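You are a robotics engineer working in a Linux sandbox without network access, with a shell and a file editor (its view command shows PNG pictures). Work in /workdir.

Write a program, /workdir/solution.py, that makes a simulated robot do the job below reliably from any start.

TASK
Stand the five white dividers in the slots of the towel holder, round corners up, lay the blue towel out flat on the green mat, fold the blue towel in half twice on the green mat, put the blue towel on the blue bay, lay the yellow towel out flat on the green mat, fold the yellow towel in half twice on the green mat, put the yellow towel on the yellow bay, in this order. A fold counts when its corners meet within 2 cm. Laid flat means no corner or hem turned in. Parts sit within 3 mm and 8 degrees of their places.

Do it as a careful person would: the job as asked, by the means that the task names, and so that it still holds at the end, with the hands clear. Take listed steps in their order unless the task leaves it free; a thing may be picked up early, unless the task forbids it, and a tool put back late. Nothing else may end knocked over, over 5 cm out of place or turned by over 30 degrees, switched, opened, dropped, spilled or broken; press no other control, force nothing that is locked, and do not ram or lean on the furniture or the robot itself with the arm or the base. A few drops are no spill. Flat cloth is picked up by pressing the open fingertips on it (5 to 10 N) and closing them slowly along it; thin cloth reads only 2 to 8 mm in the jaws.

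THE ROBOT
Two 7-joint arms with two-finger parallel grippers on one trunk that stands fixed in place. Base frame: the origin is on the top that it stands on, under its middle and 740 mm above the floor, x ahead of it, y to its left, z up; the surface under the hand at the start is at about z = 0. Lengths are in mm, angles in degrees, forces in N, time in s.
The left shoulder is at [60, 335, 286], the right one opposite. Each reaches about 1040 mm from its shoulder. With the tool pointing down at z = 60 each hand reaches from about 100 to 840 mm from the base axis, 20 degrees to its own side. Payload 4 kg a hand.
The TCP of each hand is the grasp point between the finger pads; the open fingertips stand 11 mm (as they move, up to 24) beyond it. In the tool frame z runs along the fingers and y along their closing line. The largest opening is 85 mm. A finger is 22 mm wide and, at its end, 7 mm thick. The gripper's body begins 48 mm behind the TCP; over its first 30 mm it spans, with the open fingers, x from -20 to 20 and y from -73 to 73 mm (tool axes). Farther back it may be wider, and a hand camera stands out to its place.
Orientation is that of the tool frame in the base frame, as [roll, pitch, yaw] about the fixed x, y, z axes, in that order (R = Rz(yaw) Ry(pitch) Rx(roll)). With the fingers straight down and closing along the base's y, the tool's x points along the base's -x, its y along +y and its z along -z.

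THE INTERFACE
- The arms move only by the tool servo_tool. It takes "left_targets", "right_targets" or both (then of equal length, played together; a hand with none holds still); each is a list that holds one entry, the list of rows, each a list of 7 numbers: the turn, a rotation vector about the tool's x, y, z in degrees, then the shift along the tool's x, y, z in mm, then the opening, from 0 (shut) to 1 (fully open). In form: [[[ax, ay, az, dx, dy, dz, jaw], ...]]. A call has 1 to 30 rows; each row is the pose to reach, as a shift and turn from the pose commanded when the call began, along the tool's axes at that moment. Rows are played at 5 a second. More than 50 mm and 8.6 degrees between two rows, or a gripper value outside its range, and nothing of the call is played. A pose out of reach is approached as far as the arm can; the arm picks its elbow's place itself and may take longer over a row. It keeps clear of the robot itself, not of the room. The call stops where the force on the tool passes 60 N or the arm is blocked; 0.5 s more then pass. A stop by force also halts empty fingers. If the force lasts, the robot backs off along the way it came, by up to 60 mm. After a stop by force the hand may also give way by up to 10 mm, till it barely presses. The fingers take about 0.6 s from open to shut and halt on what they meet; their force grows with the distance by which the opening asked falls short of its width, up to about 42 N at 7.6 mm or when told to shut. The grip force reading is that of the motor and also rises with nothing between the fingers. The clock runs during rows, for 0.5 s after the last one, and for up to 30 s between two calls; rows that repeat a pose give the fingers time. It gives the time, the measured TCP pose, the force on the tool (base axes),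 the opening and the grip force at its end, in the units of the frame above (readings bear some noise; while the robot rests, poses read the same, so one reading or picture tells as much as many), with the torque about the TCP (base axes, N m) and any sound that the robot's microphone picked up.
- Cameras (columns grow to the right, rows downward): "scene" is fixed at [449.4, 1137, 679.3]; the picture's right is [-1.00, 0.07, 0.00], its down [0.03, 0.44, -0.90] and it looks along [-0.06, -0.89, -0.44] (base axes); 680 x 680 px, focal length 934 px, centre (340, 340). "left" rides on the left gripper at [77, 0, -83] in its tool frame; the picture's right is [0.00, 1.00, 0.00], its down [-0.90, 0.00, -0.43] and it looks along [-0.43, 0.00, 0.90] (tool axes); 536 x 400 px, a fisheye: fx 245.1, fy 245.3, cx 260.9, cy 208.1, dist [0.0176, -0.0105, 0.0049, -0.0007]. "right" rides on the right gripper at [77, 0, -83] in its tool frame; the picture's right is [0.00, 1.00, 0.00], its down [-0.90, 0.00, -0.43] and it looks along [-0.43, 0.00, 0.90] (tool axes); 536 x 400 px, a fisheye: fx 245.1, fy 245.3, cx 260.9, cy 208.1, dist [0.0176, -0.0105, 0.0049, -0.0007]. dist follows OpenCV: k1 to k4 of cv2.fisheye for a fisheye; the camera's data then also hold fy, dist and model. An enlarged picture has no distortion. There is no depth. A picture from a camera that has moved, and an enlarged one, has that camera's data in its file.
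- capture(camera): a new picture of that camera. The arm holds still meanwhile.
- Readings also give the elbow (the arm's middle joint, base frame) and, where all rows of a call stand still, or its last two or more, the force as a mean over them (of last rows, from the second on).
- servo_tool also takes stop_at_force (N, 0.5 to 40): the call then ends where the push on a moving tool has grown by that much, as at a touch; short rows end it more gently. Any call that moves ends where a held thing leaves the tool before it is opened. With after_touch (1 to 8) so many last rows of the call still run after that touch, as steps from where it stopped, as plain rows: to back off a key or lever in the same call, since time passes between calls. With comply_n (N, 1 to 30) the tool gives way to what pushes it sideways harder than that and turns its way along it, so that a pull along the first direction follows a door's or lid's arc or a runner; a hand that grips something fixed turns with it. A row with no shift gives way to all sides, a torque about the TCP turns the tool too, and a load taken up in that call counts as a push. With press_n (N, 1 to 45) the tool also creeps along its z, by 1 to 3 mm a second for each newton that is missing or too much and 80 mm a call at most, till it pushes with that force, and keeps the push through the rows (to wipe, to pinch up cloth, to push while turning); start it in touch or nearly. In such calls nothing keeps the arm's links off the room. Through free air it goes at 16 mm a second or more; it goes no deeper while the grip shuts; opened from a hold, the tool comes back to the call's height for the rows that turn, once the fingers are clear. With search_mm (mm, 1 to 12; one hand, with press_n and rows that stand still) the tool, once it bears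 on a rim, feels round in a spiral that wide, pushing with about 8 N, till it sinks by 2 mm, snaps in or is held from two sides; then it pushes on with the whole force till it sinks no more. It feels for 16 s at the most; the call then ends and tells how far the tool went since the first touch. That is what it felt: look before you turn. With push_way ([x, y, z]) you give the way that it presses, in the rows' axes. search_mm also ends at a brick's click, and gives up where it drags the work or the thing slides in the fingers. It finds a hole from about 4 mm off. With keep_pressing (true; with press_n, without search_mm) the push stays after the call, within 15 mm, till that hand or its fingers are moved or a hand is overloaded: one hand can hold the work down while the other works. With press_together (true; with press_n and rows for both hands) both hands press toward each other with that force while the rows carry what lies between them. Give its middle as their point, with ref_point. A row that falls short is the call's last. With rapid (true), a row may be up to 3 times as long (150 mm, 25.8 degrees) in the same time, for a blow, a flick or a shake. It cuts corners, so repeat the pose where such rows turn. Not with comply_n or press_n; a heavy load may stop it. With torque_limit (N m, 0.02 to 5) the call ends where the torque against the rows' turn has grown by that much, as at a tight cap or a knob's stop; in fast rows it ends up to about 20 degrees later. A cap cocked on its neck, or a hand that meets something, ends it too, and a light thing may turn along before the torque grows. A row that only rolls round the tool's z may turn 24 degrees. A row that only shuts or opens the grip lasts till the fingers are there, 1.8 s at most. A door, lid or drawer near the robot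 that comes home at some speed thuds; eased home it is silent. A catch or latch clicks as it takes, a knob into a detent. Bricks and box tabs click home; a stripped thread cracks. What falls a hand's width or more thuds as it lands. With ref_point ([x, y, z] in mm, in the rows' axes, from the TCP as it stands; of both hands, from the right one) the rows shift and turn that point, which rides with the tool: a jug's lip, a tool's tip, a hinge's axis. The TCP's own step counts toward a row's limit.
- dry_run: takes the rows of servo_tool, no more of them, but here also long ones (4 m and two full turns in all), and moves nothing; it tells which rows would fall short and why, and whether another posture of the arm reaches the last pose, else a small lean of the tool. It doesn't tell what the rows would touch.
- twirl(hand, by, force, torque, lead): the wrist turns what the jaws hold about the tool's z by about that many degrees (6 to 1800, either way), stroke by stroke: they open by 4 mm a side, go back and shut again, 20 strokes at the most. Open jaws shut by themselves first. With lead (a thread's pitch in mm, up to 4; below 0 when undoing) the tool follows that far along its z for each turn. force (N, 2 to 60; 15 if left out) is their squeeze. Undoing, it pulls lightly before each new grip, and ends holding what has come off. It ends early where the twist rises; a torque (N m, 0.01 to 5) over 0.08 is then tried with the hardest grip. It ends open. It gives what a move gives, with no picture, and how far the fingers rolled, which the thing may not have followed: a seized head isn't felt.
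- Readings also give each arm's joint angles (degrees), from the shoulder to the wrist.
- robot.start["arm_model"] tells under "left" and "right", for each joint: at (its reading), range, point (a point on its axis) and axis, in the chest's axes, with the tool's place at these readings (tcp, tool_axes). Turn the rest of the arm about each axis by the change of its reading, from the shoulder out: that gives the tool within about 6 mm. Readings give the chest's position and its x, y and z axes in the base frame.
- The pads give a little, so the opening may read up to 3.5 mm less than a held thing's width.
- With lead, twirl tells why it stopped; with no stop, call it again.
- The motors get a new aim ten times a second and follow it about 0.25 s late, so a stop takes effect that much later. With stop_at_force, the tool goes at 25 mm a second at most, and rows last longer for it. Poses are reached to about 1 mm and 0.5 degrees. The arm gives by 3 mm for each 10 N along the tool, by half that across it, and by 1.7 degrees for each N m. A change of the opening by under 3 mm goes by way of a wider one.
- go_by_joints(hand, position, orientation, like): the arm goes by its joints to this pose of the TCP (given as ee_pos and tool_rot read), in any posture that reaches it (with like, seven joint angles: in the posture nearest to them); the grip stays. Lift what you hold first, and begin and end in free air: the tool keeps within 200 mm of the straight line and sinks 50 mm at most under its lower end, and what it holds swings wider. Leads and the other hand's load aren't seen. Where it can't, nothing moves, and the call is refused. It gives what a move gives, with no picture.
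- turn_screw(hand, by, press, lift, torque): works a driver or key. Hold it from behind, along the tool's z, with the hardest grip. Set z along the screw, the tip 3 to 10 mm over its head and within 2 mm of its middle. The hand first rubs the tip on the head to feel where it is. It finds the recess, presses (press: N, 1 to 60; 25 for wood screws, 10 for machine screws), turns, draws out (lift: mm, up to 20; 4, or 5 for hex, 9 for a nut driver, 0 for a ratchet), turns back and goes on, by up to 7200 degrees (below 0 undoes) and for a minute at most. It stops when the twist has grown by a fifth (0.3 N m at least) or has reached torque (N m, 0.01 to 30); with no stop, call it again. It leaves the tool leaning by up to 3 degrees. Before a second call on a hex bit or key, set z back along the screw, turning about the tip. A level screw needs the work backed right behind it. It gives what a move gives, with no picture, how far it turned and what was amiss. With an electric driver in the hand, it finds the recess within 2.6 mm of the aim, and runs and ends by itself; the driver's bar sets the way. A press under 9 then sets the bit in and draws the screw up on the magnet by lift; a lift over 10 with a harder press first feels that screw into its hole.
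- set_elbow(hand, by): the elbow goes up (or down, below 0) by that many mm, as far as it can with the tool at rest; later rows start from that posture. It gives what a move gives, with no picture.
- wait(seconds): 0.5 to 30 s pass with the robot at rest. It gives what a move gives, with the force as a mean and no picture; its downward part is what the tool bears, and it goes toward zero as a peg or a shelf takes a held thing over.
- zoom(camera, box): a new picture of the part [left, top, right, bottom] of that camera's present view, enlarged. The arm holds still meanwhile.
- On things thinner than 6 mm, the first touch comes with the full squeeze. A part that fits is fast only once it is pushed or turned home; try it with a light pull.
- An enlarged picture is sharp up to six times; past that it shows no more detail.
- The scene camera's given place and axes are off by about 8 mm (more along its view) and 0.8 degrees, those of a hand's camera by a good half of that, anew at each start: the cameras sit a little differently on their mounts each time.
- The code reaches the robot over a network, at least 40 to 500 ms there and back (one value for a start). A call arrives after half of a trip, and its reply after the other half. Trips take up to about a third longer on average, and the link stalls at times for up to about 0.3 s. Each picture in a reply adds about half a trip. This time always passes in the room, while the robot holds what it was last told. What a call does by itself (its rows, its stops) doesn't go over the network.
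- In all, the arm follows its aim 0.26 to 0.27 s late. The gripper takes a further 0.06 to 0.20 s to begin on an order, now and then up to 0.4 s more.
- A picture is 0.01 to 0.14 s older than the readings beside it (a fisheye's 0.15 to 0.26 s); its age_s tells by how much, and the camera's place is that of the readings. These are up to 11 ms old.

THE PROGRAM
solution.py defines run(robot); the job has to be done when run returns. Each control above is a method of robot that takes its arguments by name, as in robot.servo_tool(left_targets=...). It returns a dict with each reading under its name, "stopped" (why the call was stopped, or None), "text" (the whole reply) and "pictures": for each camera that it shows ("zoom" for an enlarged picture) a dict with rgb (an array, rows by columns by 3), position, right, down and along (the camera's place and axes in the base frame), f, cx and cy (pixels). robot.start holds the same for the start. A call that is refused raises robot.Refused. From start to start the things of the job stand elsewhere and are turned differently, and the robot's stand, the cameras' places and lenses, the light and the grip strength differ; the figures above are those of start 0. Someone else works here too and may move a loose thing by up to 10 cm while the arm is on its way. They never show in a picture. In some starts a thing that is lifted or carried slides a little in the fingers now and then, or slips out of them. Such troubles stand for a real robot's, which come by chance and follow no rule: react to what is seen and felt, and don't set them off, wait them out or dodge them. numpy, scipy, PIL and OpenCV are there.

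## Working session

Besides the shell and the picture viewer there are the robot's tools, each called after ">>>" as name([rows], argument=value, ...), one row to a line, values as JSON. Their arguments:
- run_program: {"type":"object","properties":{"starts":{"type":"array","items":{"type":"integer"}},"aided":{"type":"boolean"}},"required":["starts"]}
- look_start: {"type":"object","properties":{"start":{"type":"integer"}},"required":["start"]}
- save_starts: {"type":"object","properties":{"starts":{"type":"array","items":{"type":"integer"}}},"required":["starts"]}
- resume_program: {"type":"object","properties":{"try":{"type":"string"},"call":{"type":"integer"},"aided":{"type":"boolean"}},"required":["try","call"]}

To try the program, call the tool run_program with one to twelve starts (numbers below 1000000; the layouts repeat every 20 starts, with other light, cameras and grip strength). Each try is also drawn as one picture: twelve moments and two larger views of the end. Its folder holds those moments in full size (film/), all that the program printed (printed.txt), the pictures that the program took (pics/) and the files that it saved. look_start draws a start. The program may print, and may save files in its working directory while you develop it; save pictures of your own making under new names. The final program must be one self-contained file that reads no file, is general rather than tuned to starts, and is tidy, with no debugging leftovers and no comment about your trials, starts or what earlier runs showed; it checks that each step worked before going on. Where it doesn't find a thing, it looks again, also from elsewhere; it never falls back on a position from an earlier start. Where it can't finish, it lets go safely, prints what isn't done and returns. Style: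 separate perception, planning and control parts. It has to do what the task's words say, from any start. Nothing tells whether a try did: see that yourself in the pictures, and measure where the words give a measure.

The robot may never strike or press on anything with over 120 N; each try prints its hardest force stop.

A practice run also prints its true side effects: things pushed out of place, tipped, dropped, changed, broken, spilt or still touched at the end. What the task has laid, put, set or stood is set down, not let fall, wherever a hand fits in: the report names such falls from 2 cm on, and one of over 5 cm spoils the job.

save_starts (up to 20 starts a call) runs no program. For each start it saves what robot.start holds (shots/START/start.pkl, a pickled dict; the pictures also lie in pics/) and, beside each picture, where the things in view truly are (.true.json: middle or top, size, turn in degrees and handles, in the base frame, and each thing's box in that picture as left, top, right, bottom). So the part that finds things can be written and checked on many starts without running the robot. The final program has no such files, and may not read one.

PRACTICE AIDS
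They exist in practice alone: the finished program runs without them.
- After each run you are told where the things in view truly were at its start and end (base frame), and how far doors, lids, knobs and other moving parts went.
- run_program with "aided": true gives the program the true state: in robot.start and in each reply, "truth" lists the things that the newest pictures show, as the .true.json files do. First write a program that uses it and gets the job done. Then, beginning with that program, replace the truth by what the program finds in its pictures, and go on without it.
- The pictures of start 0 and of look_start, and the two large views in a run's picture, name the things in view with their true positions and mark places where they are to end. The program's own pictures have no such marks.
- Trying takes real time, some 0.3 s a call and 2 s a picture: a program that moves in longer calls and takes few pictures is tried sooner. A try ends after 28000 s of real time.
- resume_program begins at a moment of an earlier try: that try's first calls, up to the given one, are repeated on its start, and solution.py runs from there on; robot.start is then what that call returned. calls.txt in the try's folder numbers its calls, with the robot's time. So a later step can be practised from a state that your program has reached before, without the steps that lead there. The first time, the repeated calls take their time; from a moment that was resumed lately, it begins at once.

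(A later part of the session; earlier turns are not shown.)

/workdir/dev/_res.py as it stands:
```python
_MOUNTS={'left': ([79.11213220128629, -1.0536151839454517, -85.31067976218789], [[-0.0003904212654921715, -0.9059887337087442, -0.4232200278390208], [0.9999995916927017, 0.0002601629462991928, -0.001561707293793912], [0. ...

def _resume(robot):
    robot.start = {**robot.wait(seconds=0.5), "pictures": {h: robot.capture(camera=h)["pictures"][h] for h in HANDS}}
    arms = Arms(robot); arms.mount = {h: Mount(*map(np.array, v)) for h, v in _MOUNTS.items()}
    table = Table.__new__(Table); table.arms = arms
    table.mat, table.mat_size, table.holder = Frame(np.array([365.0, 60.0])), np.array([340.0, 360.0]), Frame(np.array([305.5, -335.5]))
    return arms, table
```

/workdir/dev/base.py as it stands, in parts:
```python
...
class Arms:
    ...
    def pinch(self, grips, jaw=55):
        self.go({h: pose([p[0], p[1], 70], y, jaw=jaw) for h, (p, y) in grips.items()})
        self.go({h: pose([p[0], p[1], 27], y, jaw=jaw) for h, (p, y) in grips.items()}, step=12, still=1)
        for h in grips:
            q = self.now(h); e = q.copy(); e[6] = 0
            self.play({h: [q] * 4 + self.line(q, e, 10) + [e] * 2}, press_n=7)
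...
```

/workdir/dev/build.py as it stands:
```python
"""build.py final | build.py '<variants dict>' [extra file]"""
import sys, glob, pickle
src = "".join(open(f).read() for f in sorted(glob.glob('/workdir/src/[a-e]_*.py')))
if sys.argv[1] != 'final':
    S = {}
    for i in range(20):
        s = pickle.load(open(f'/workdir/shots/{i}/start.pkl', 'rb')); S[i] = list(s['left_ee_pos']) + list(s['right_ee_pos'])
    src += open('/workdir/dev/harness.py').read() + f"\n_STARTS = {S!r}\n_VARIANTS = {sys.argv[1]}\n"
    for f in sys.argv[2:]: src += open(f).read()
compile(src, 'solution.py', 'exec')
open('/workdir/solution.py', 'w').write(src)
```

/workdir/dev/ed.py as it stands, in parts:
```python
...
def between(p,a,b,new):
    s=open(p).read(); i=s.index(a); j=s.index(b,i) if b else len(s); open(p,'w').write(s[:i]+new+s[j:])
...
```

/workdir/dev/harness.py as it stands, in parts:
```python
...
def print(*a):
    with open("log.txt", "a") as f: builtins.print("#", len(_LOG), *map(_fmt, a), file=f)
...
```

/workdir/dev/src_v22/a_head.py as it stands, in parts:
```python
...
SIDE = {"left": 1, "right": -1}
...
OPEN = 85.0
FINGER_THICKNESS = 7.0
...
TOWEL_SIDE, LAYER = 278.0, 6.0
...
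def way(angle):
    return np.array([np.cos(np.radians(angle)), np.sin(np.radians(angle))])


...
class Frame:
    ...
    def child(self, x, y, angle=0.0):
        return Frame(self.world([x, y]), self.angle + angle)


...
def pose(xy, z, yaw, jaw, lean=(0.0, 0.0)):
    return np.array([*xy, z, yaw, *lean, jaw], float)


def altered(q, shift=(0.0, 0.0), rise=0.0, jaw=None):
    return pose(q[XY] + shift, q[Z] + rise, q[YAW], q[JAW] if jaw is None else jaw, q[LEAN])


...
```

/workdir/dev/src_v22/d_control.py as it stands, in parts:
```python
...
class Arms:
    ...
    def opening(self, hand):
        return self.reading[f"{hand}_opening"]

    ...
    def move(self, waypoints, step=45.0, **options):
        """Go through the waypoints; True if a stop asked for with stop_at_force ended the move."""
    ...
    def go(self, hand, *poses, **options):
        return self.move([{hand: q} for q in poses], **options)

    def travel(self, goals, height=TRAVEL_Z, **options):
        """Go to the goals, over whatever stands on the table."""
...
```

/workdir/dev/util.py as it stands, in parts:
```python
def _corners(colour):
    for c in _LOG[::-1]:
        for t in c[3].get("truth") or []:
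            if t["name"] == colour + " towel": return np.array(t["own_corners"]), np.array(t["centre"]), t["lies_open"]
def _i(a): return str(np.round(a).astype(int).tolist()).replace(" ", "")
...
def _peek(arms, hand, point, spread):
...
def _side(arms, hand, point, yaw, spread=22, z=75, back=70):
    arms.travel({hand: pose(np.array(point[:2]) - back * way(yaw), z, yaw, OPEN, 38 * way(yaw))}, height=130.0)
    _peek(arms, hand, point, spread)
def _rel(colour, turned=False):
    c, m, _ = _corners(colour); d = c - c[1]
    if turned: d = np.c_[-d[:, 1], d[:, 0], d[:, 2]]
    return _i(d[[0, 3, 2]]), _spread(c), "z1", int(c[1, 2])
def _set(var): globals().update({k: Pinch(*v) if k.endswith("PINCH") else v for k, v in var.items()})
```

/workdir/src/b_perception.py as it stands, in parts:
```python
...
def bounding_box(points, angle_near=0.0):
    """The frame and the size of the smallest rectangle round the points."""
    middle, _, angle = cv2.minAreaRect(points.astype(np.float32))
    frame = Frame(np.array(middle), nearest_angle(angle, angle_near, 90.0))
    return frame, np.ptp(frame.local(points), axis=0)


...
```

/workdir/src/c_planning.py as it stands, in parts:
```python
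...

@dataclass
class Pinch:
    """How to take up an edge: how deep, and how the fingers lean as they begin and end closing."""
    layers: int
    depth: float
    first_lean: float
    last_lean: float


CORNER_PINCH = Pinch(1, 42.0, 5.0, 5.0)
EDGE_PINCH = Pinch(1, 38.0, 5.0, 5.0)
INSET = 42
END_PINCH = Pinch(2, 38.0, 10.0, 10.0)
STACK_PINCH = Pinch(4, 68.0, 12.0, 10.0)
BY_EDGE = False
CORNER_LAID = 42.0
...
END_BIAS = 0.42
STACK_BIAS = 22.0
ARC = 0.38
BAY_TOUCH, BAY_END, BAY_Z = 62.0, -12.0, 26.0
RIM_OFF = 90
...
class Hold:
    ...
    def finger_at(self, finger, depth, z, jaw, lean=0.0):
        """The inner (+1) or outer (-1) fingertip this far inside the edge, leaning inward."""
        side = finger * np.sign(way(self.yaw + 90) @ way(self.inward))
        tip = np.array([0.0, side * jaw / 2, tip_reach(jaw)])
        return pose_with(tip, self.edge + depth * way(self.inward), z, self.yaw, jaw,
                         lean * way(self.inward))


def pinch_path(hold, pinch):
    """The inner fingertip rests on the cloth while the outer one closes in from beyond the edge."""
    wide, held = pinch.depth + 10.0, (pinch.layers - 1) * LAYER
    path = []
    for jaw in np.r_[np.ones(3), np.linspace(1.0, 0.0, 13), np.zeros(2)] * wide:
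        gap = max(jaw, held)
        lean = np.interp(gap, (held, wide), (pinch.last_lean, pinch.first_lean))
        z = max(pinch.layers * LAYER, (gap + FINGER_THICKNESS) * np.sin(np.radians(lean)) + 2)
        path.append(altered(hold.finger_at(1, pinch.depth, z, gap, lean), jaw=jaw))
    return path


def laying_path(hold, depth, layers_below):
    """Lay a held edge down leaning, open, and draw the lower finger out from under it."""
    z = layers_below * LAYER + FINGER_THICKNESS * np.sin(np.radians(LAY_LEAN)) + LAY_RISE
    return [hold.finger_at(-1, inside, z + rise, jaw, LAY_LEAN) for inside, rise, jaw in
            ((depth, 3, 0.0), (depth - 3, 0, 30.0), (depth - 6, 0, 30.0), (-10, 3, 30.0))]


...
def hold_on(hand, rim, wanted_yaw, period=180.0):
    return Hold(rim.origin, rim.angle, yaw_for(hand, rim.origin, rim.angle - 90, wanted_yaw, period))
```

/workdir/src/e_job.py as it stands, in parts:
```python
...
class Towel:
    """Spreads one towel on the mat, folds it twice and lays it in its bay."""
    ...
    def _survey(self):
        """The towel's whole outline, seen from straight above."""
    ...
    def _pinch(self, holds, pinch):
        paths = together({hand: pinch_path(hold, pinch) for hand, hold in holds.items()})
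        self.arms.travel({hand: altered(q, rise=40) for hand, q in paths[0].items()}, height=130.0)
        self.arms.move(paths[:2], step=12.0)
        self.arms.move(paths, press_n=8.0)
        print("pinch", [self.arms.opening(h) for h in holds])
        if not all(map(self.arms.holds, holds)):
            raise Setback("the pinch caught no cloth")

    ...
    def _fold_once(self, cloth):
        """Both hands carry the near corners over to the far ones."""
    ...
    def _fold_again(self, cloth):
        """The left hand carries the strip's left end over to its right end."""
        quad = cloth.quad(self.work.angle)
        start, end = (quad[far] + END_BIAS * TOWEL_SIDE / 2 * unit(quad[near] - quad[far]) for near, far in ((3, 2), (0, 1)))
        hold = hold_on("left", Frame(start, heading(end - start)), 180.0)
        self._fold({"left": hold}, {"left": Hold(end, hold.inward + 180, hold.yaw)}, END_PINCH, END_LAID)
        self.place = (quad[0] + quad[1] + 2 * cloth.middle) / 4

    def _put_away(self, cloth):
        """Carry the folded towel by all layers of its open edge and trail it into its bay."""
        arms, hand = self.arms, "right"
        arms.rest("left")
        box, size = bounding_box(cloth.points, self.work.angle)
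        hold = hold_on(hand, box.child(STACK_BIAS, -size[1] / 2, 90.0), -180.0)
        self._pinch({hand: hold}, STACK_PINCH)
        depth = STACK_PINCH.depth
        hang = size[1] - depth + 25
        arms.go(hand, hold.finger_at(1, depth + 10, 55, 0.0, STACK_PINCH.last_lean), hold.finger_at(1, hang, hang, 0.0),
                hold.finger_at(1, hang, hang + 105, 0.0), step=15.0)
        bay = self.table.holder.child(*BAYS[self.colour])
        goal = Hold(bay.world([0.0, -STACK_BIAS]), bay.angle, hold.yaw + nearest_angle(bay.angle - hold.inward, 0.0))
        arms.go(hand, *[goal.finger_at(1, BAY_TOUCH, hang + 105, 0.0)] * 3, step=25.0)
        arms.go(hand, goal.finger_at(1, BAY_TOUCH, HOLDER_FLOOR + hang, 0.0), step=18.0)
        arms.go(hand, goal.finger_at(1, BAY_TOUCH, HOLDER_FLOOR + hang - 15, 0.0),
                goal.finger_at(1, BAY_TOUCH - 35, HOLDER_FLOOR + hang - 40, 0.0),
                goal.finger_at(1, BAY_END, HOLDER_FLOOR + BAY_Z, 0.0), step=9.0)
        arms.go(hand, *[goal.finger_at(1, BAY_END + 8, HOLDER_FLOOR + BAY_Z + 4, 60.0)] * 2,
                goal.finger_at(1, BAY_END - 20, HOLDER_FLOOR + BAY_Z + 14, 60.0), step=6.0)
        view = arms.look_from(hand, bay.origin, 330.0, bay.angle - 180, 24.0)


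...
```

>>> resume_program(try="025_start20", call=110, aided=true)

```text
start 20: the program ran to its end; ended at 275 s after 29 calls; force stops 0; side effects: none; picture: runs/027_start20/film.png
truly, at the start (base frame, mm): white divider middle [599.0, -442.0, 44.0], turned 18.0 degrees; white divider middle [586.0, -402.0, 44.0], turned 18.0 degrees; white divider middle [573.0, -362.0, 44.0], turned 18.0 degrees; white divider middle [560.0, -322.0, 44.0], turned 18.0 degrees; white divider middle [547.0, -282.0, 44.0], turned 18.0 degrees; blue towel middle [281.0, 348.0, 23.0], its own corners [[221.0, 386.0, 3.0], [297.0, 330.0, 4.0], [364.0, 234.0, 12.0], [226.0, 411.0, 38.0]], 27% lying open; green mat top [365.0, 60.0, 0.0], turned -90.0 degrees; blue bay top [305.0, -237.0, 12.0], turned -90.0 degrees; yellow towel middle [481.0, 348.0, 23.0], its own corners [[421.0, 386.0, 3.0], [497.0, 330.0, 4.0], [566.0, 236.0, 12.0], [426.0, 409.0, 37.0]], 27% lying open; yellow bay top [305.0, -433.0, 12.0], turned -90.0 degrees; divider stand middle [573.0, -362.0, 9.0], turned 18.0 degrees; wooden towel holder middle [315.0, -335.0, 13.0], turned -90.0 degrees
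truly, at the end (base frame, mm): white divider middle [599.0, -442.0, 44.0], turned 18.0 degrees; white divider middle [586.0, -402.0, 44.0], turned 18.0 degrees; white divider middle [573.0, -362.0, 44.0], turned 18.0 degrees; white divider middle [560.0, -322.0, 44.0], turned 18.0 degrees; white divider middle [547.0, -282.0, 44.0], turned 18.0 degrees; blue towel middle [462.0, -34.0, 12.0], its own corners [[518.0, -104.0, 9.0], [522.0, -103.0, 3.0], [522.0, -94.0, 29.0], [518.0, -113.0, 13.0]], 27% lying open; green mat top [365.0, 60.0, 0.0], turned -90.0 degrees; blue bay top [305.0, -237.0, 12.0], turned -90.0 degrees; yellow towel middle [481.0, 348.0, 23.0], its own corners [[421.0, 386.0, 3.0], [497.0, 330.0, 4.0], [566.0, 236.0, 12.0], [426.0, 409.0, 37.0]], 27% lying open; yellow bay top [305.0, -433.0, 12.0], turned -90.0 degrees; divider stand middle [573.0, -362.0, 9.0], turned 18.0 degrees; wooden towel holder middle [315.0, -335.0, 13.0], turned -90.0 degrees
```

```bash
cd /workdir && grep -v neat $(ls -d runs/* | tail -1)/log.txt; python3 dev/v.py pics -:20:peek 480 3 nomark
```

```text
# 0 variant 19 {'V': {}}
# 7 quarter [[-6,-2,6],[-6,-13,8],[-5,0,29]] [14 29] z1 3
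# 13 pinched [[40,-19,10],[36,-13,20],[36,-22,18],[31,2,61]] [[-4,6,10],[-4,-3,8],[-9,21,51]] [24 55] tipz 12.1 15.3
# 16 lifting [[40,-19,8],[36,-14,19],[35,-23,16],[32,1,60]] [[-4,5,11],[-5,-4,8],[-8,20,52]] [24 56] tipz 49.0 14.7
# 19 hanging [[41,-17,9],[37,-11,19],[36,-20,17],[32,11,58]] [[-4,6,10],[-5,-3,8],[-9,28,49]] [31 57] tipz 133.6 14.4
# 23 laid [[40,-17,10],[36,-11,19],[35,-20,17],[31,12,58]] [[-4,6,9],[-5,-3,7],[-9,29,48]] [32 56] tipz 26.0 14.4
# 26 opened [[41,-42,-20],[37,-42,-15],[38,-37,19],[41,-22,19]] [[-4,0,5],[-3,5,39],[0,20,39]] [20 43] tipz 24.5 59.7
# 29 out [[42,-15,-81],[38,-16,-75],[38,-25,-71],[42,-6,-55]] [[-4,-1,6],[-4,-10,10],[0,9,26]] [19 27] tipz 84.4 59.7
# 29 real 68.3
6 tiles
```

View /workdir/pics/sheet.jpg

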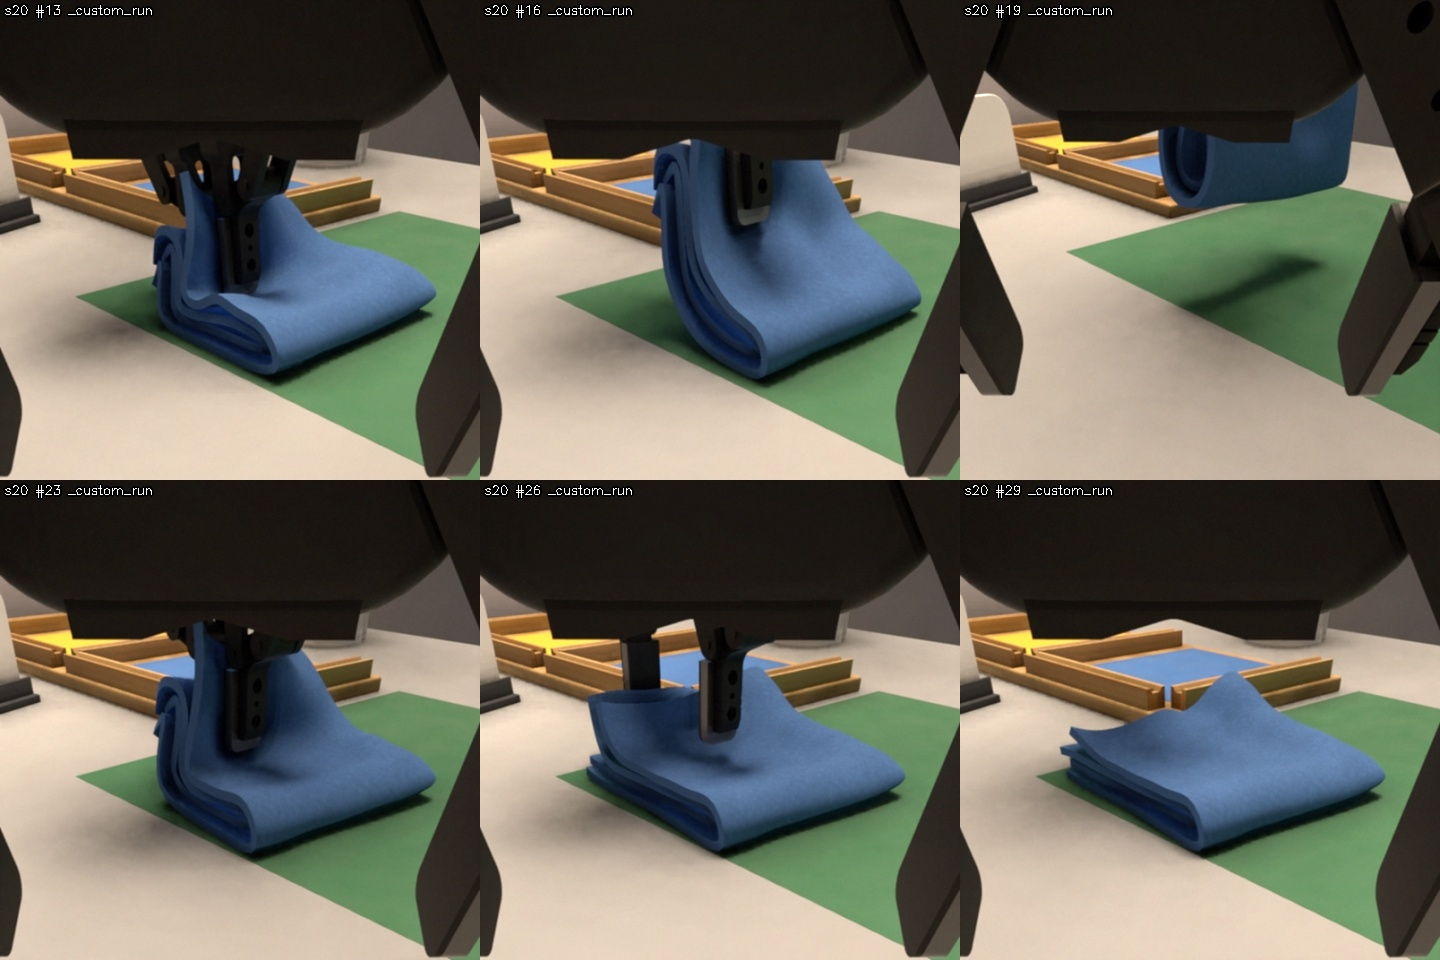

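```bash
cd /workdir && cat > dev/x_carry2.py <<'E'
def _custom_run(robot):
    P = dict(edge="near", bias=0, depth=45, h=17, most=40, press=5.0, touch=60, end=-12, z=22, shut=0.0); P.update(V)
    arms, table = _resume(robot)
    towel = Towel(arms, table, "blue"); towel.folds = 2; towel.place = np.array([460.0, -20.0])
    cloth = towel._survey(); print("quarter", *_rel("blue"))
    hand, other = ("left", "right") if P["edge"] == "spine" else ("right", "left")
    if P["edge"] == "near": arms.travel({"left": pose([560, 190], 90, 245, OPEN, 25 * way(245))}, height=130.0)
    elif other == "left": arms.travel({"left": pose([655, 150], 90, 228, OPEN, 20 * way(228))}, height=130.0)
    else: arms.travel({"right": pose([640, -170], 120, -220, OPEN, 15 * way(-220))}, height=150.0)
    def peek(tag, z=25, s=19):
        _peek(arms, other, [470, -20, z], s); q = arms.pose(hand)
        print(tag, *_rel("blue")[:2], "tipz", q[Z] - 24, arms.opening(hand), _i(_corners("blue")[1]))
    box, size = bounding_box(cloth.points, 0.0)
    angle = {"near": 0, "open": 90, "far": 180, "spine": -90}[P["edge"]]
    hold = hold_on(hand, box.child(0, 0, angle).child(-size[abs(angle) // 90 % 2] / 2, P["bias"]), P.get("yaw", 180.0 * SIDE[hand]))
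    depth = P["depth"]; path = []
    for jaw in np.r_[np.ones(3), np.linspace(1.0, 0.0, 16), np.zeros(2)] * (depth + 10):
        gap = max(jaw, 18)
        lean = min(P["most"], np.degrees(np.arcsin(P["h"] / (gap + 7))))
        path.append(altered(hold.finger_at(1, depth, 24, gap, lean), jaw=max(jaw, P["shut"])))
    arms.travel({hand: altered(path[0], rise=40)}, height=130.0); arms.go(hand, *path[:2], step=12.0)
    arms.go(hand, *path, press_n=P["press"]); peek("pinched")
    hang = 145 - depth + 25; L = P.get("lean", lean); j = P["shut"]
    arms.go(hand, hold.finger_at(1, depth + 5, 55, j, lean), step=15.0); peek("lifting", 35)
    arms.go(hand, hold.finger_at(1, hang - 20, hang, j, L), hold.finger_at(1, hang - 20, hang + 10, j, L), step=15.0); peek("hanging", 70, 22)
    goal = hold
    arms.go(hand, goal.finger_at(1, 130, hang, j, L), step=18.0)
    arms.go(hand, goal.finger_at(1, 120, hang - 20, j, L), goal.finger_at(1, 85, hang - 45, j, L), goal.finger_at(1, depth - 5, P["z"], j, L), step=9.0); peek("laid")
    arms.go(hand, *[goal.finger_at(-1, depth - 15, 9, 45.0, L)] * 2, step=6.0); peek("opened")
    arms.go(hand, goal.finger_at(-1, -20, 9, 45.0, L), goal.finger_at(-1, -30, 90, 45.0, L), step=6.0); peek("out")
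E
cat > dev/r.sh <<'E'
#!/bin/sh
# r.sh script 'V'
cd /workdir; python3 dev/build.py "{\"all\":{\"V\":$2}}" dev/_res.py dev/util.py dev/$1.py
E
cat > dev/l.sh <<'E'
#!/bin/sh
cd /workdir; for d in $(ls -d runs/* | tail -${1:-1}); do echo $d; grep -v -E "neat|real" $d/log.txt | cut -c1-200; done
E
sh dev/r.sh x_carry2 '{"edge":"near","yaw":-90}'
```

```text
(no output)
```

>>> resume_program(try="025_start20", call=110, aided=true)

```text
start 20: the program ran to its end; ended at 284 s after 29 calls; force stops 0; side effects: none; picture: runs/028_start20/film.png
truly, at the start (base frame, mm): white divider middle [599.0, -442.0, 44.0], turned 18.0 degrees; white divider middle [586.0, -402.0, 44.0], turned 18.0 degrees; white divider middle [573.0, -362.0, 44.0], turned 18.0 degrees; white divider middle [560.0, -322.0, 44.0], turned 18.0 degrees; white divider middle [547.0, -282.0, 44.0], turned 18.0 degrees; blue towel middle [281.0, 348.0, 23.0], its own corners [[221.0, 386.0, 3.0], [297.0, 330.0, 4.0], [364.0, 234.0, 12.0], [226.0, 411.0, 38.0]], 27% lying open; green mat top [365.0, 60.0, 0.0], turned -90.0 degrees; blue bay top [305.0, -237.0, 12.0], turned -90.0 degrees; yellow towel middle [481.0, 348.0, 23.0], its own corners [[421.0, 386.0, 3.0], [497.0, 330.0, 4.0], [566.0, 236.0, 12.0], [426.0, 409.0, 37.0]], 27% lying open; yellow bay top [305.0, -433.0, 12.0], turned -90.0 degrees; divider stand middle [573.0, -362.0, 9.0], turned 18.0 degrees; wooden towel holder middle [315.0, -335.0, 13.0], turned -90.0 degrees
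truly, at the end (base frame, mm): white divider middle [599.0, -442.0, 44.0], turned 18.0 degrees; white divider middle [586.0, -402.0, 44.0], turned 18.0 degrees; white divider middle [573.0, -362.0, 44.0], turned 18.0 degrees; white divider middle [560.0, -322.0, 44.0], turned 18.0 degrees; white divider middle [547.0, -282.0, 44.0], turned 18.0 degrees; blue towel middle [422.0, -25.0, 16.0], its own corners [[476.0, -71.0, 8.0], [462.0, -80.0, 9.0], [462.0, -104.0, 19.0], [474.0, -104.0, 3.0]], 26% lying open; green mat top [365.0, 60.0, 0.0], turned -90.0 degrees; blue bay top [305.0, -237.0, 12.0], turned -90.0 degrees; yellow towel middle [481.0, 348.0, 23.0], its own corners [[421.0, 386.0, 3.0], [497.0, 330.0, 4.0], [566.0, 236.0, 12.0], [426.0, 409.0, 37.0]], 27% lying open; yellow bay top [305.0, -433.0, 12.0], turned -90.0 degrees; wooden towel holder middle [315.0, -335.0, 13.0], turned -90.0 degrees; divider stand middle [573.0, -362.0, 9.0], turned 18.0 degrees
```

```bash
cd /workdir && sh dev/r.sh x_carry2 '{"edge":"spine"}'
```

```text
(no output)
```

>>> resume_program(try="025_start20", call=110, aided=true)

```text
start 20: the program ran to its end; ended at 279 s after 29 calls; force stops 0; side effects: none; picture: runs/029_start20/film.png
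truly, at the start (base frame, mm): white divider middle [599.0, -442.0, 44.0], turned 18.0 degrees; white divider middle [586.0, -402.0, 44.0], turned 18.0 degrees; white divider middle [573.0, -362.0, 44.0], turned 18.0 degrees; white divider middle [560.0, -322.0, 44.0], turned 18.0 degrees; white divider middle [547.0, -282.0, 44.0], turned 18.0 degrees; blue towel middle [281.0, 348.0, 23.0], its own corners [[221.0, 386.0, 3.0], [297.0, 330.0, 4.0], [364.0, 234.0, 12.0], [226.0, 411.0, 38.0]], 27% lying open; green mat top [365.0, 60.0, 0.0], turned -90.0 degrees; blue bay top [305.0, -237.0, 12.0], turned -90.0 degrees; yellow towel middle [481.0, 348.0, 23.0], its own corners [[421.0, 386.0, 3.0], [497.0, 330.0, 4.0], [566.0, 236.0, 12.0], [426.0, 409.0, 37.0]], 27% lying open; yellow bay top [305.0, -433.0, 12.0], turned -90.0 degrees; divider stand middle [573.0, -362.0, 9.0], turned 18.0 degrees; wooden towel holder middle [315.0, -335.0, 13.0], turned -90.0 degrees
truly, at the end (base frame, mm): white divider middle [599.0, -442.0, 44.0], turned 18.0 degrees; white divider middle [586.0, -402.0, 44.0], turned 18.0 degrees; white divider middle [573.0, -362.0, 44.0], turned 18.0 degrees; white divider middle [560.0, -322.0, 44.0], turned 18.0 degrees; white divider middle [547.0, -282.0, 44.0], turned 18.0 degrees; blue towel middle [461.0, -26.0, 16.0], its own corners [[520.0, -93.0, 11.0], [523.0, -62.0, 3.0], [531.0, -65.0, 35.0], [513.0, -98.0, 14.0]], 26% lying open; green mat top [365.0, 60.0, 0.0], turned -90.0 degrees; blue bay top [305.0, -237.0, 12.0], turned -90.0 degrees; yellow towel middle [481.0, 348.0, 23.0], its own corners [[421.0, 386.0, 3.0], [497.0, 330.0, 4.0], [566.0, 236.0, 12.0], [426.0, 409.0, 37.0]], 27% lying open; yellow bay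 top [305.0, -433.0, 12.0], turned -90.0 degrees; divider stand middle [573.0, -362.0, 9.0], turned 18.0 degrees; wooden towel holder middle [315.0, -335.0, 13.0], turned -90.0 degrees
```

```bash
cd /workdir && sh dev/l.sh 2; python3 dev/v.py pics 28:20:peek 29:20:peek 300 6 nomark
```

```text
runs/028_start20
# 0 variant 19 {'V': {'edge': 'near', 'yaw': -90}}
# 7 quarter [[-6,-2,6],[-6,-13,8],[-5,0,29]] [14 29] z1 3
# 13 pinched [[-6,-1,6],[-6,-12,8],[-12,2,31]] [15 33] tipz 2.1 11.0 [470,-25,12]
# 16 lifting [[-10,-2,4],[-10,-13,7],[-14,-2,23]] [16 27] tipz 47.2 8.8 [471,-25,28]
# 19 hanging [[-16,3,18],[-22,-2,22],[3,-20,50]] [30 53] tipz 129.0 8.8 [503,-25,90]
# 23 laid [[11,10,-1],[7,-8,-6],[-2,-25,17]] [37 41] tipz 15.4 8.8 [468,-20,17]
# 26 opened [[12,10,-1],[10,-8,-6],[1,-25,15]] [36 40] tipz 17.3 44.9 [467,-20,16]
# 29 out [[14,9,-1],[12,-24,-6],[0,-24,10]] [35 37] tipz 96.1 44.9 [422,-25,16]
runs/029_start20
# 0 variant 19 {'V': {'edge': 'spine'}}
# 7 quarter [[-6,-2,6],[-6,-13,8],[-5,0,29]] [14 29] z1 3
# 13 pinched [[-7,-2,5],[-6,-13,8],[-5,4,28]] [17 28] tipz 2.1 12.5 [461,-30,13]
# 16 lifting [[-6,-1,5],[-5,-13,8],[-1,5,23]] [18 23] tipz 47.4 11.8 [460,-29,31]
# 19 hanging [[-9,-17,15],[-16,-20,11],[0,-32,47]] [32 56] tipz 129.0 11.8 [458,-63,94]
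# 23 laid [[-4,-30,9],[-11,-35,13],[8,-2,32]] [38 42] tipz 17.2 11.8 [461,-27,20]
# 26 opened [[-3,-31,7],[-10,-36,11],[8,-3,32]] [37 43] tipz 15.8 44.9 [461,-27,17]
# 29 out [[-3,-31,8],[-10,-36,11],[8,-3,32]] [37 43] tipz 96.7 44.9 [461,-26,16]
12 tiles
```

View /workdir/pics/sheet.jpg

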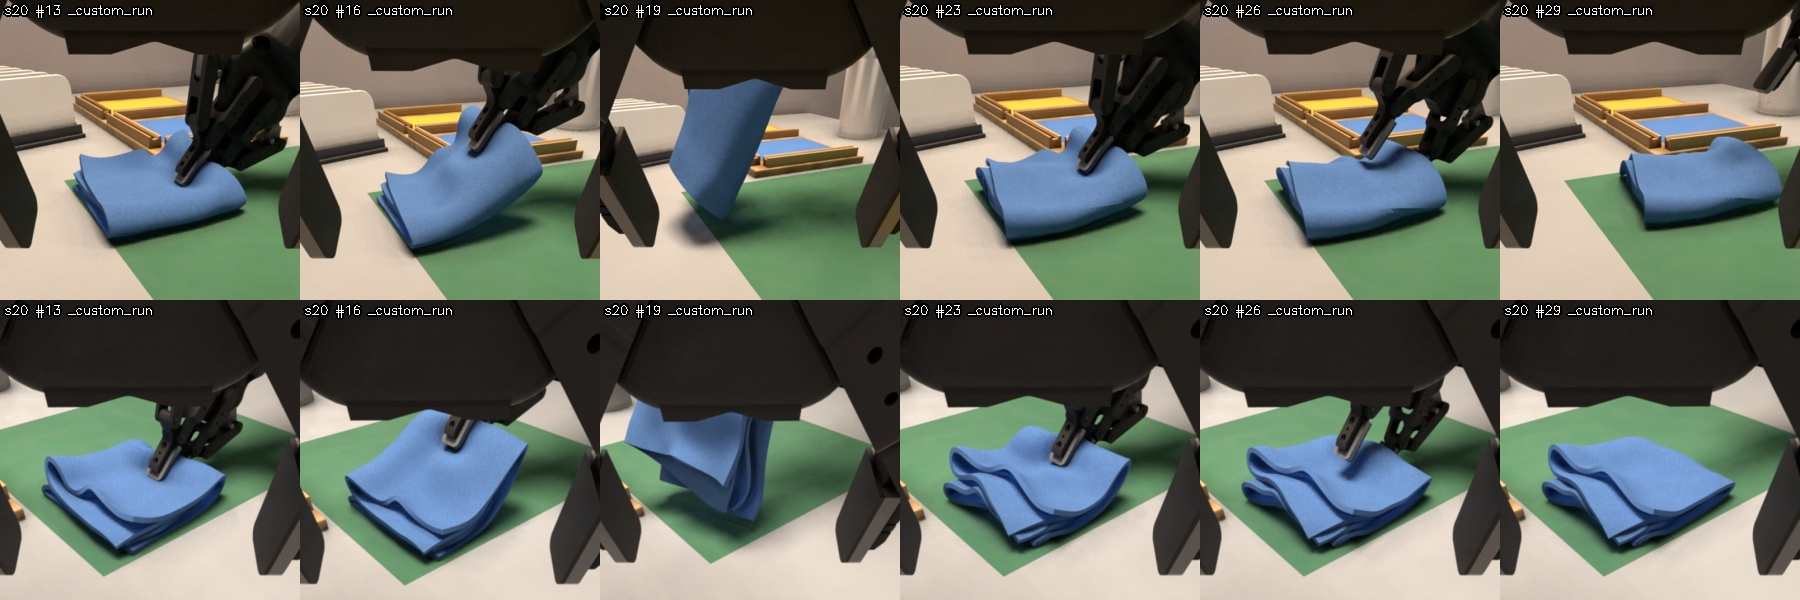

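```bash
cd /workdir && sh dev/r.sh x_carry2 '{"edge":"open","bias":-25,"depth":56,"h":19}'
```

```text
(no output)
```

>>> resume_program(try="025_start20", call=110, aided=true)

```text
start 20: the program ran to its end; ended at 278 s after 29 calls; force stops 0; side effects: none; picture: runs/030_start20/film.png
truly, at the start (base frame, mm): white divider middle [599.0, -442.0, 44.0], turned 18.0 degrees; white divider middle [586.0, -402.0, 44.0], turned 18.0 degrees; white divider middle [573.0, -362.0, 44.0], turned 18.0 degrees; white divider middle [560.0, -322.0, 44.0], turned 18.0 degrees; white divider middle [547.0, -282.0, 44.0], turned 18.0 degrees; blue towel middle [281.0, 348.0, 23.0], its own corners [[221.0, 386.0, 3.0], [297.0, 330.0, 4.0], [364.0, 234.0, 12.0], [226.0, 411.0, 38.0]], 27% lying open; green mat top [365.0, 60.0, 0.0], turned -90.0 degrees; blue bay top [305.0, -237.0, 12.0], turned -90.0 degrees; yellow towel middle [481.0, 348.0, 23.0], its own corners [[421.0, 386.0, 3.0], [497.0, 330.0, 4.0], [566.0, 236.0, 12.0], [426.0, 409.0, 37.0]], 27% lying open; yellow bay top [305.0, -433.0, 12.0], turned -90.0 degrees; divider stand middle [573.0, -362.0, 9.0], turned 18.0 degrees; wooden towel holder middle [315.0, -335.0, 13.0], turned -90.0 degrees
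truly, at the end (base frame, mm): white divider middle [599.0, -442.0, 44.0], turned 18.0 degrees; white divider middle [586.0, -402.0, 44.0], turned 18.0 degrees; white divider middle [573.0, -362.0, 44.0], turned 18.0 degrees; white divider middle [560.0, -322.0, 44.0], turned 18.0 degrees; white divider middle [547.0, -282.0, 44.0], turned 18.0 degrees; blue towel middle [464.0, -20.0, 14.0], its own corners [[522.0, -84.0, 8.0], [527.0, -85.0, 3.0], [524.0, -81.0, 28.0], [522.0, -97.0, 11.0]], 27% lying open; green mat top [365.0, 60.0, 0.0], turned -90.0 degrees; blue bay top [305.0, -237.0, 12.0], turned -90.0 degrees; yellow towel middle [481.0, 348.0, 23.0], its own corners [[421.0, 386.0, 3.0], [497.0, 330.0, 4.0], [566.0, 236.0, 12.0], [426.0, 409.0, 37.0]], 27% lying open; yellow bay top [305.0, -433.0, 12.0], turned -90.0 degrees; divider stand middle [573.0, -362.0, 9.0], turned 18.0 degrees; wooden towel holder middle [315.0, -335.0, 13.0], turned -90.0 degrees
```

```bash
cd /workdir && sh dev/l.sh 1; python3 dev/v.py pics 30:20:peek 420 3 nomark
```

```text
runs/030_start20
# 0 variant 19 {'V': {'edge': 'open', 'bias': -25, 'depth': 56, 'h': 19}}
# 7 quarter [[-6,-2,6],[-6,-13,8],[-5,0,29]] [14 29] z1 3
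# 13 pinched [[-2,4,9],[-4,-4,5],[-3,9,44]] [13 45] tipz 3.2 16.0 [461,-18,14]
# 16 lifting [[-1,4,11],[-3,-4,7],[-2,9,46]] [13 46] tipz 46.8 15.6 [462,-14,34]
# 19 hanging [[-1,4,11],[-3,-4,7],[-2,9,46]] [13 46] tipz 120.0 15.6 [467,3,97]
# 23 laid [[0,5,12],[-2,-3,8],[-1,10,49]] [13 50] tipz 15.9 15.6 [464,-18,19]
# 26 opened [[1,6,8],[0,-3,5],[5,16,53]] [19 55] tipz 16.0 45.6 [464,-17,17]
# 29 out [[-5,1,5],[-5,-12,8],[-3,4,25]] [16 25] tipz 96.1 45.6 [464,-20,14]
6 tiles
```

View /workdir/pics/sheet.jpg

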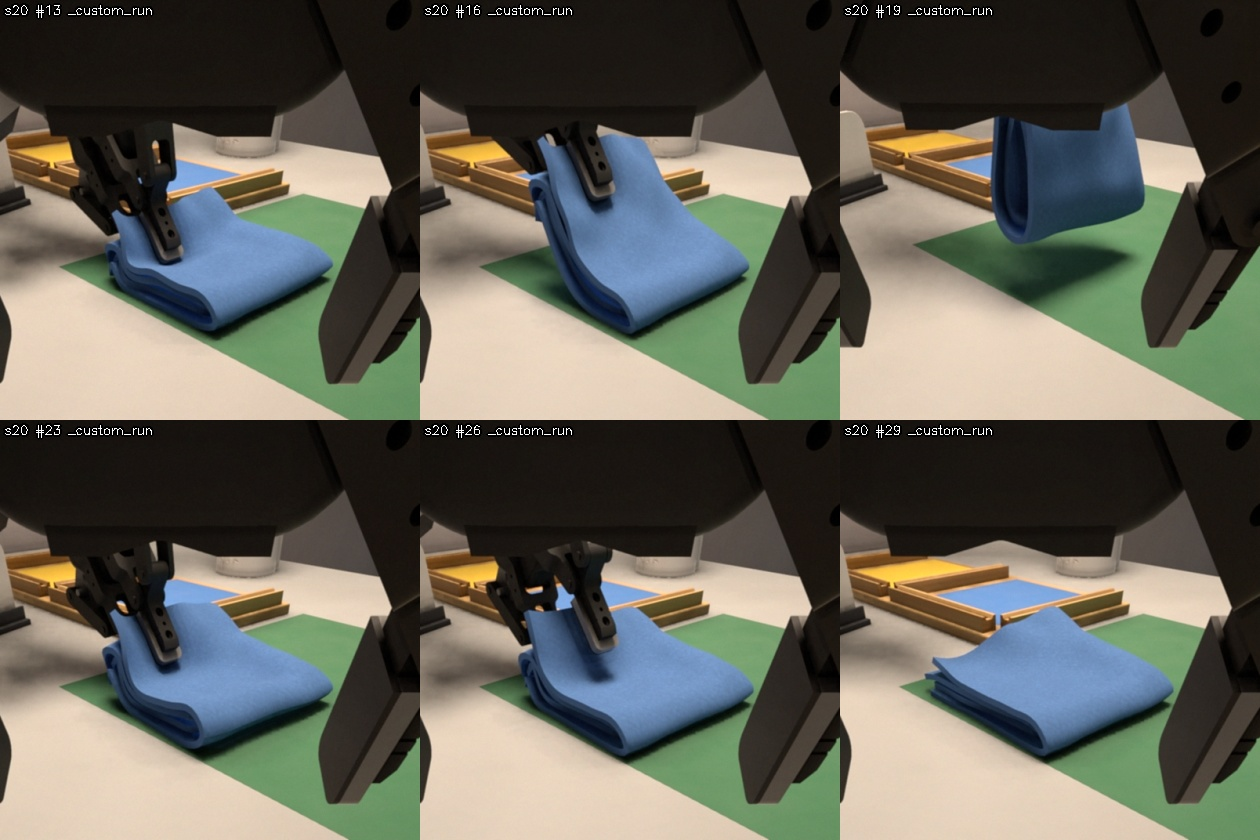

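```bash
cd /workdir && python3 - <<'E'
import sys; sys.path.insert(0,'dev'); from ed import *
between(C,'@dataclass\nclass Pinch','BY_EDGE = False','''@dataclass
class Pinch:
    """How to take up an edge: how deep, how hard to press and how far the fingers lean at most."""
    layers: int
    depth: float
    press: float
    lean: float


CORNER_PINCH = Pinch(1, 42.0, 8.0, 5.0)
EDGE_PINCH = Pinch(1, 38.0, 8.0, 5.0)
INSET = 42
END_PINCH = Pinch(2, 38.0, 8.0, 10.0)
STACK_PINCH = Pinch(4, 56.0, 5.0, 40.0)
''')
between(C,'def pinch_path','def laying_path','''def pinch_path(hold, pinch):
    """The inner fingertip rests on the cloth while the outer one slides in under the edge."""
    top, path = pinch.layers * LAYER, []
    for jaw in np.r_[np.ones(3), np.linspace(1.0, 0.0, 15), np.zeros(2)] * (pinch.depth + 10.0):
        gap = max(jaw, top - LAYER)
        lean = min(pinch.lean, np.degrees(np.arcsin(0.8 * top / (gap + FINGER_THICKNESS))))
        path.append(altered(hold.finger_at(1, pinch.depth, top + 1, gap, lean), jaw=jaw))
    return path


''')
sub(J,'self.arms.move(paths, press_n=8.0)','self.arms.move(paths, press_n=pinch.press)','STACK_PINCH.last_lean','STACK_PINCH.lean')
sub(C,'STACK_BIAS = 22.0','STACK_BIAS = 25.0','BAY_TOUCH, BAY_END, BAY_Z = 62.0, -12.0, 26.0','BAY_TOUCH, BAY_END, BAY_Z = 62.0, -20.0, 32.0')
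E
grep -n "class Pinch" -A18 src/c_planning.py | tail -8
cat > dev/x_away.py <<'E'
def _custom_run(robot):
    _set(V)
    arms, table = _resume(robot)
    colour = V.get("colour", "blue")
    towel = Towel(arms, table, colour); towel.folds = V.get("folds", 2); towel.place = np.array([[375.0, 60], [449, 64], [460.0, -20.0]][towel.folds])
    cloth = towel._survey()
    if towel.folds == 0:
        towel._fold_once(cloth); towel.folds = 1; cloth = towel._survey()
    if towel.folds == 1:
        towel._fold_again(cloth); towel.folds = 2; cloth = towel._survey()
    print("quarter", *_rel(colour))
    _side(arms, "left", [470, -20, 10], 230, 22, z=110, back=130)
    towel._put_away(cloth); print("bay", *_rel(colour, True), _i(_corners(colour)[1]))
    _side(arms, "right", [300, -237, 20], -40, 22, z=130, back=100)
E
sh dev/r.sh x_away '{}'
```

```text
21-END_PINCH = Pinch(2, 38.0, 8.0, 10.0)
22-STACK_PINCH = Pinch(4, 56.0, 5.0, 40.0)
23-BY_EDGE = False
24-CORNER_LAID = 42.0
25-BEYOND = {'left': 8.0, 'right': 2.0}
26-LAY_LEAN, LAY_RISE = 25.0, 12.0
27-FOLD_SHIFT = 7.0
28-EDGE_LAID, END_LAID = 38.0, 37.0
```

>>> resume_program(try="025_start20", call=110, aided=true)

```text
start 20: the program ran to its end; ended at 290 s after 25 calls; force stops 0; side effects: none; picture: runs/031_start20/film.png
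truly, at the start (base frame, mm): white divider middle [599.0, -442.0, 44.0], turned 18.0 degrees; white divider middle [586.0, -402.0, 44.0], turned 18.0 degrees; white divider middle [573.0, -362.0, 44.0], turned 18.0 degrees; white divider middle [560.0, -322.0, 44.0], turned 18.0 degrees; white divider middle [547.0, -282.0, 44.0], turned 18.0 degrees; blue towel middle [281.0, 348.0, 23.0], its own corners [[221.0, 386.0, 3.0], [297.0, 330.0, 4.0], [364.0, 234.0, 12.0], [226.0, 411.0, 38.0]], 27% lying open; green mat top [365.0, 60.0, 0.0], turned -90.0 degrees; blue bay top [305.0, -237.0, 12.0], turned -90.0 degrees; yellow towel middle [481.0, 348.0, 23.0], its own corners [[421.0, 386.0, 3.0], [497.0, 330.0, 4.0], [566.0, 236.0, 12.0], [426.0, 409.0, 37.0]], 27% lying open; yellow bay top [305.0, -433.0, 12.0], turned -90.0 degrees; divider stand middle [573.0, -362.0, 9.0], turned 18.0 degrees; wooden towel holder middle [315.0, -335.0, 13.0], turned -90.0 degrees
truly, at the end (base frame, mm): white divider middle [599.0, -442.0, 44.0], turned 18.0 degrees; white divider middle [586.0, -402.0, 44.0], turned 18.0 degrees; white divider middle [573.0, -362.0, 44.0], turned 18.0 degrees; white divider middle [560.0, -322.0, 44.0], turned 18.0 degrees; white divider middle [547.0, -282.0, 44.0], turned 18.0 degrees; blue towel middle [298.0, -243.0, 24.0], its own corners [[231.0, -300.0, 21.0], [231.0, -307.0, 15.0], [240.0, -303.0, 42.0], [221.0, -300.0, 26.0]], 26% lying open; green mat top [365.0, 60.0, 0.0], turned -90.0 degrees; blue bay top [305.0, -237.0, 12.0], turned -90.0 degrees; yellow towel middle [481.0, 348.0, 23.0], its own corners [[421.0, 386.0, 3.0], [497.0, 330.0, 4.0], [566.0, 236.0, 12.0], [426.0, 409.0, 37.0]], 27% lying open; yellow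 bay top [305.0, -433.0, 12.0], turned -90.0 degrees; wooden towel holder middle [315.0, -335.0, 13.0], turned -90.0 degrees; divider stand middle [573.0, -362.0, 9.0], turned 18.0 degrees
```

```bash
cd /workdir && sh dev/r.sh x_away '{"folds":1,"END_PINCH":(2,38,6,40)}'
```

```text
(no output)
```

>>> resume_program(try="025_start20", call=102, aided=true)

```text
start 20: the program ran to its end; ended at 288 s after 32 calls; force stops 0; side effects: none; picture: runs/032_start20/film.png
truly, at the start (base frame, mm): white divider middle [599.0, -442.0, 44.0], turned 18.0 degrees; white divider middle [586.0, -402.0, 44.0], turned 18.0 degrees; white divider middle [573.0, -362.0, 44.0], turned 18.0 degrees; white divider middle [560.0, -322.0, 44.0], turned 18.0 degrees; white divider middle [547.0, -282.0, 44.0], turned 18.0 degrees; blue towel middle [281.0, 348.0, 23.0], its own corners [[221.0, 386.0, 3.0], [297.0, 330.0, 4.0], [364.0, 234.0, 12.0], [226.0, 411.0, 38.0]], 27% lying open; green mat top [365.0, 60.0, 0.0], turned -90.0 degrees; blue bay top [305.0, -237.0, 12.0], turned -90.0 degrees; yellow towel middle [481.0, 348.0, 23.0], its own corners [[421.0, 386.0, 3.0], [497.0, 330.0, 4.0], [566.0, 236.0, 12.0], [426.0, 409.0, 37.0]], 27% lying open; yellow bay top [305.0, -433.0, 12.0], turned -90.0 degrees; divider stand middle [573.0, -362.0, 9.0], turned 18.0 degrees; wooden towel holder middle [315.0, -335.0, 13.0], turned -90.0 degrees
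truly, at the end (base frame, mm): white divider middle [599.0, -442.0, 44.0], turned 18.0 degrees; white divider middle [586.0, -402.0, 44.0], turned 18.0 degrees; white divider middle [573.0, -362.0, 44.0], turned 18.0 degrees; white divider middle [560.0, -322.0, 44.0], turned 18.0 degrees; white divider middle [547.0, -282.0, 44.0], turned 18.0 degrees; blue towel middle [296.0, -242.0, 24.0], its own corners [[230.0, -298.0, 21.0], [228.0, -306.0, 16.0], [239.0, -304.0, 39.0], [219.0, -297.0, 28.0]], 26% lying open; green mat top [365.0, 60.0, 0.0], turned -90.0 degrees; blue bay top [305.0, -237.0, 12.0], turned -90.0 degrees; yellow towel middle [481.0, 348.0, 23.0], its own corners [[421.0, 386.0, 3.0], [497.0, 330.0, 4.0], [566.0, 236.0, 12.0], [426.0, 409.0, 37.0]], 27% lying open; yellow bay top [305.0, -433.0, 12.0], turned -90.0 degrees; wooden towel holder middle [315.0, -335.0, 13.0], turned -90.0 degrees; divider stand middle [573.0, -362.0, 9.0], turned 18.0 degrees
```

```bash
cd /workdir && sh dev/l.sh 2; python3 dev/v.py pics 31:20:peek,_put_away 32:20:peek,_put_away 400 3 nomark
```

```text
runs/031_start20
# 0 variant 19 {'V': {}}
# 7 quarter [[-6,-2,6],[-6,-13,8],[-5,0,29]] [14 29] z1 3
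# 14 pinch [15.9]
# 22 bay [[-7,0,6],[-7,-10,11],[-4,9,27]] [19 28] z1 15 [298,-243,24]
runs/032_start20
# 0 variant 19 {'V': {'folds': 1, 'END_PINCH': (2, 38, 6, 40)}}
# 9 pinch [6.8]
# 14 quarter [[-6,-1,5],[-5,-12,8],[-4,1,23]] [13 23] z1 4
# 21 pinch [15.6]
# 29 bay [[-8,2,5],[-9,-9,12],[-2,11,23]] [21 25] z1 16 [296,-242,24]
6 tiles
```

View /workdir/pics/sheet.jpg

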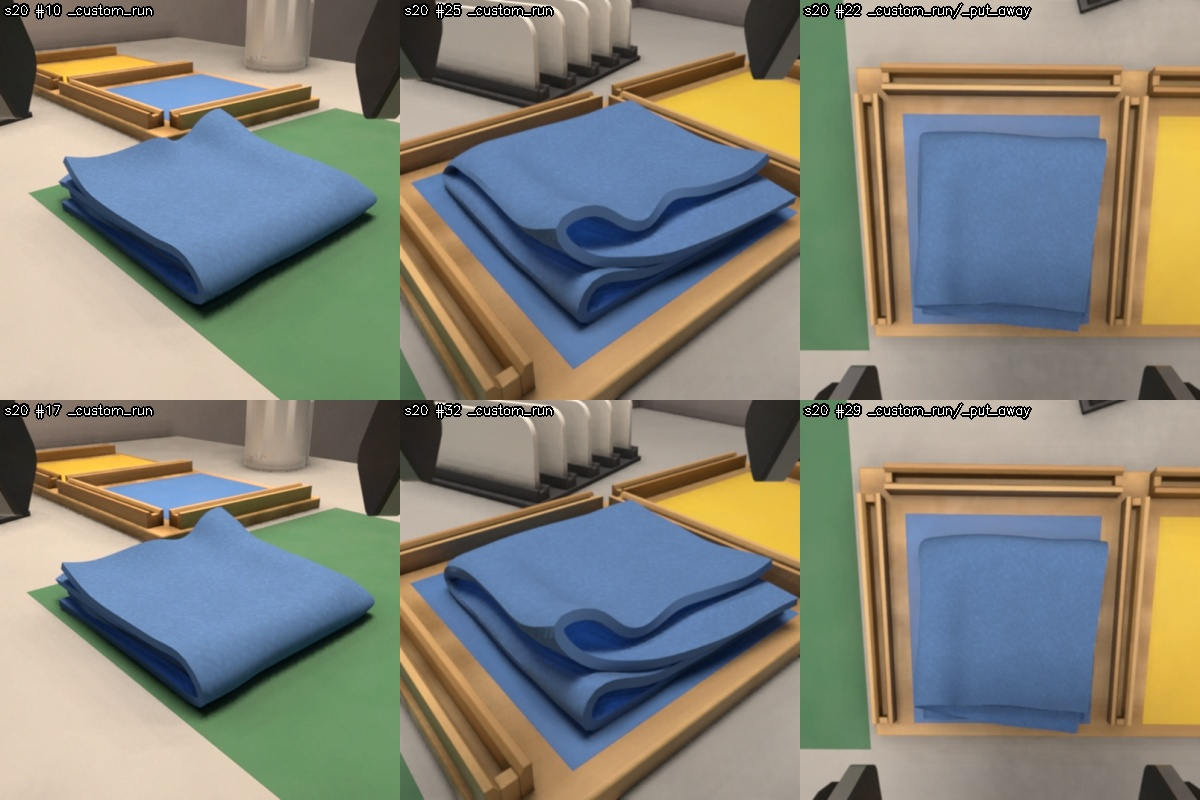

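```bash
cd /workdir && python3 - <<'E'
import sys; sys.path.insert(0,'dev'); from ed import *
sub('dev/x_carry2.py','"spine": -90}','"spine": -90, "corner": 135}','    depth = P["depth"]; path','    if P["edge"] == "corner": hold = hold_on(hand, box.child(size[0] / 2 - 3, -size[1] / 2 + 6, 135), -90.0)\n    depth = P["depth"]; path')
E
sh dev/r.sh x_carry2 '{"edge":"corner","depth":66,"h":19}'; sed -i 's/hang = 145 - depth + 25/hang = (200 if P["edge"] == "corner" else 145) - depth + 25/' dev/x_carry2.py; sh dev/r.sh x_carry2 '{"edge":"corner","depth":66,"h":19}'
```

```text
(no output)
```

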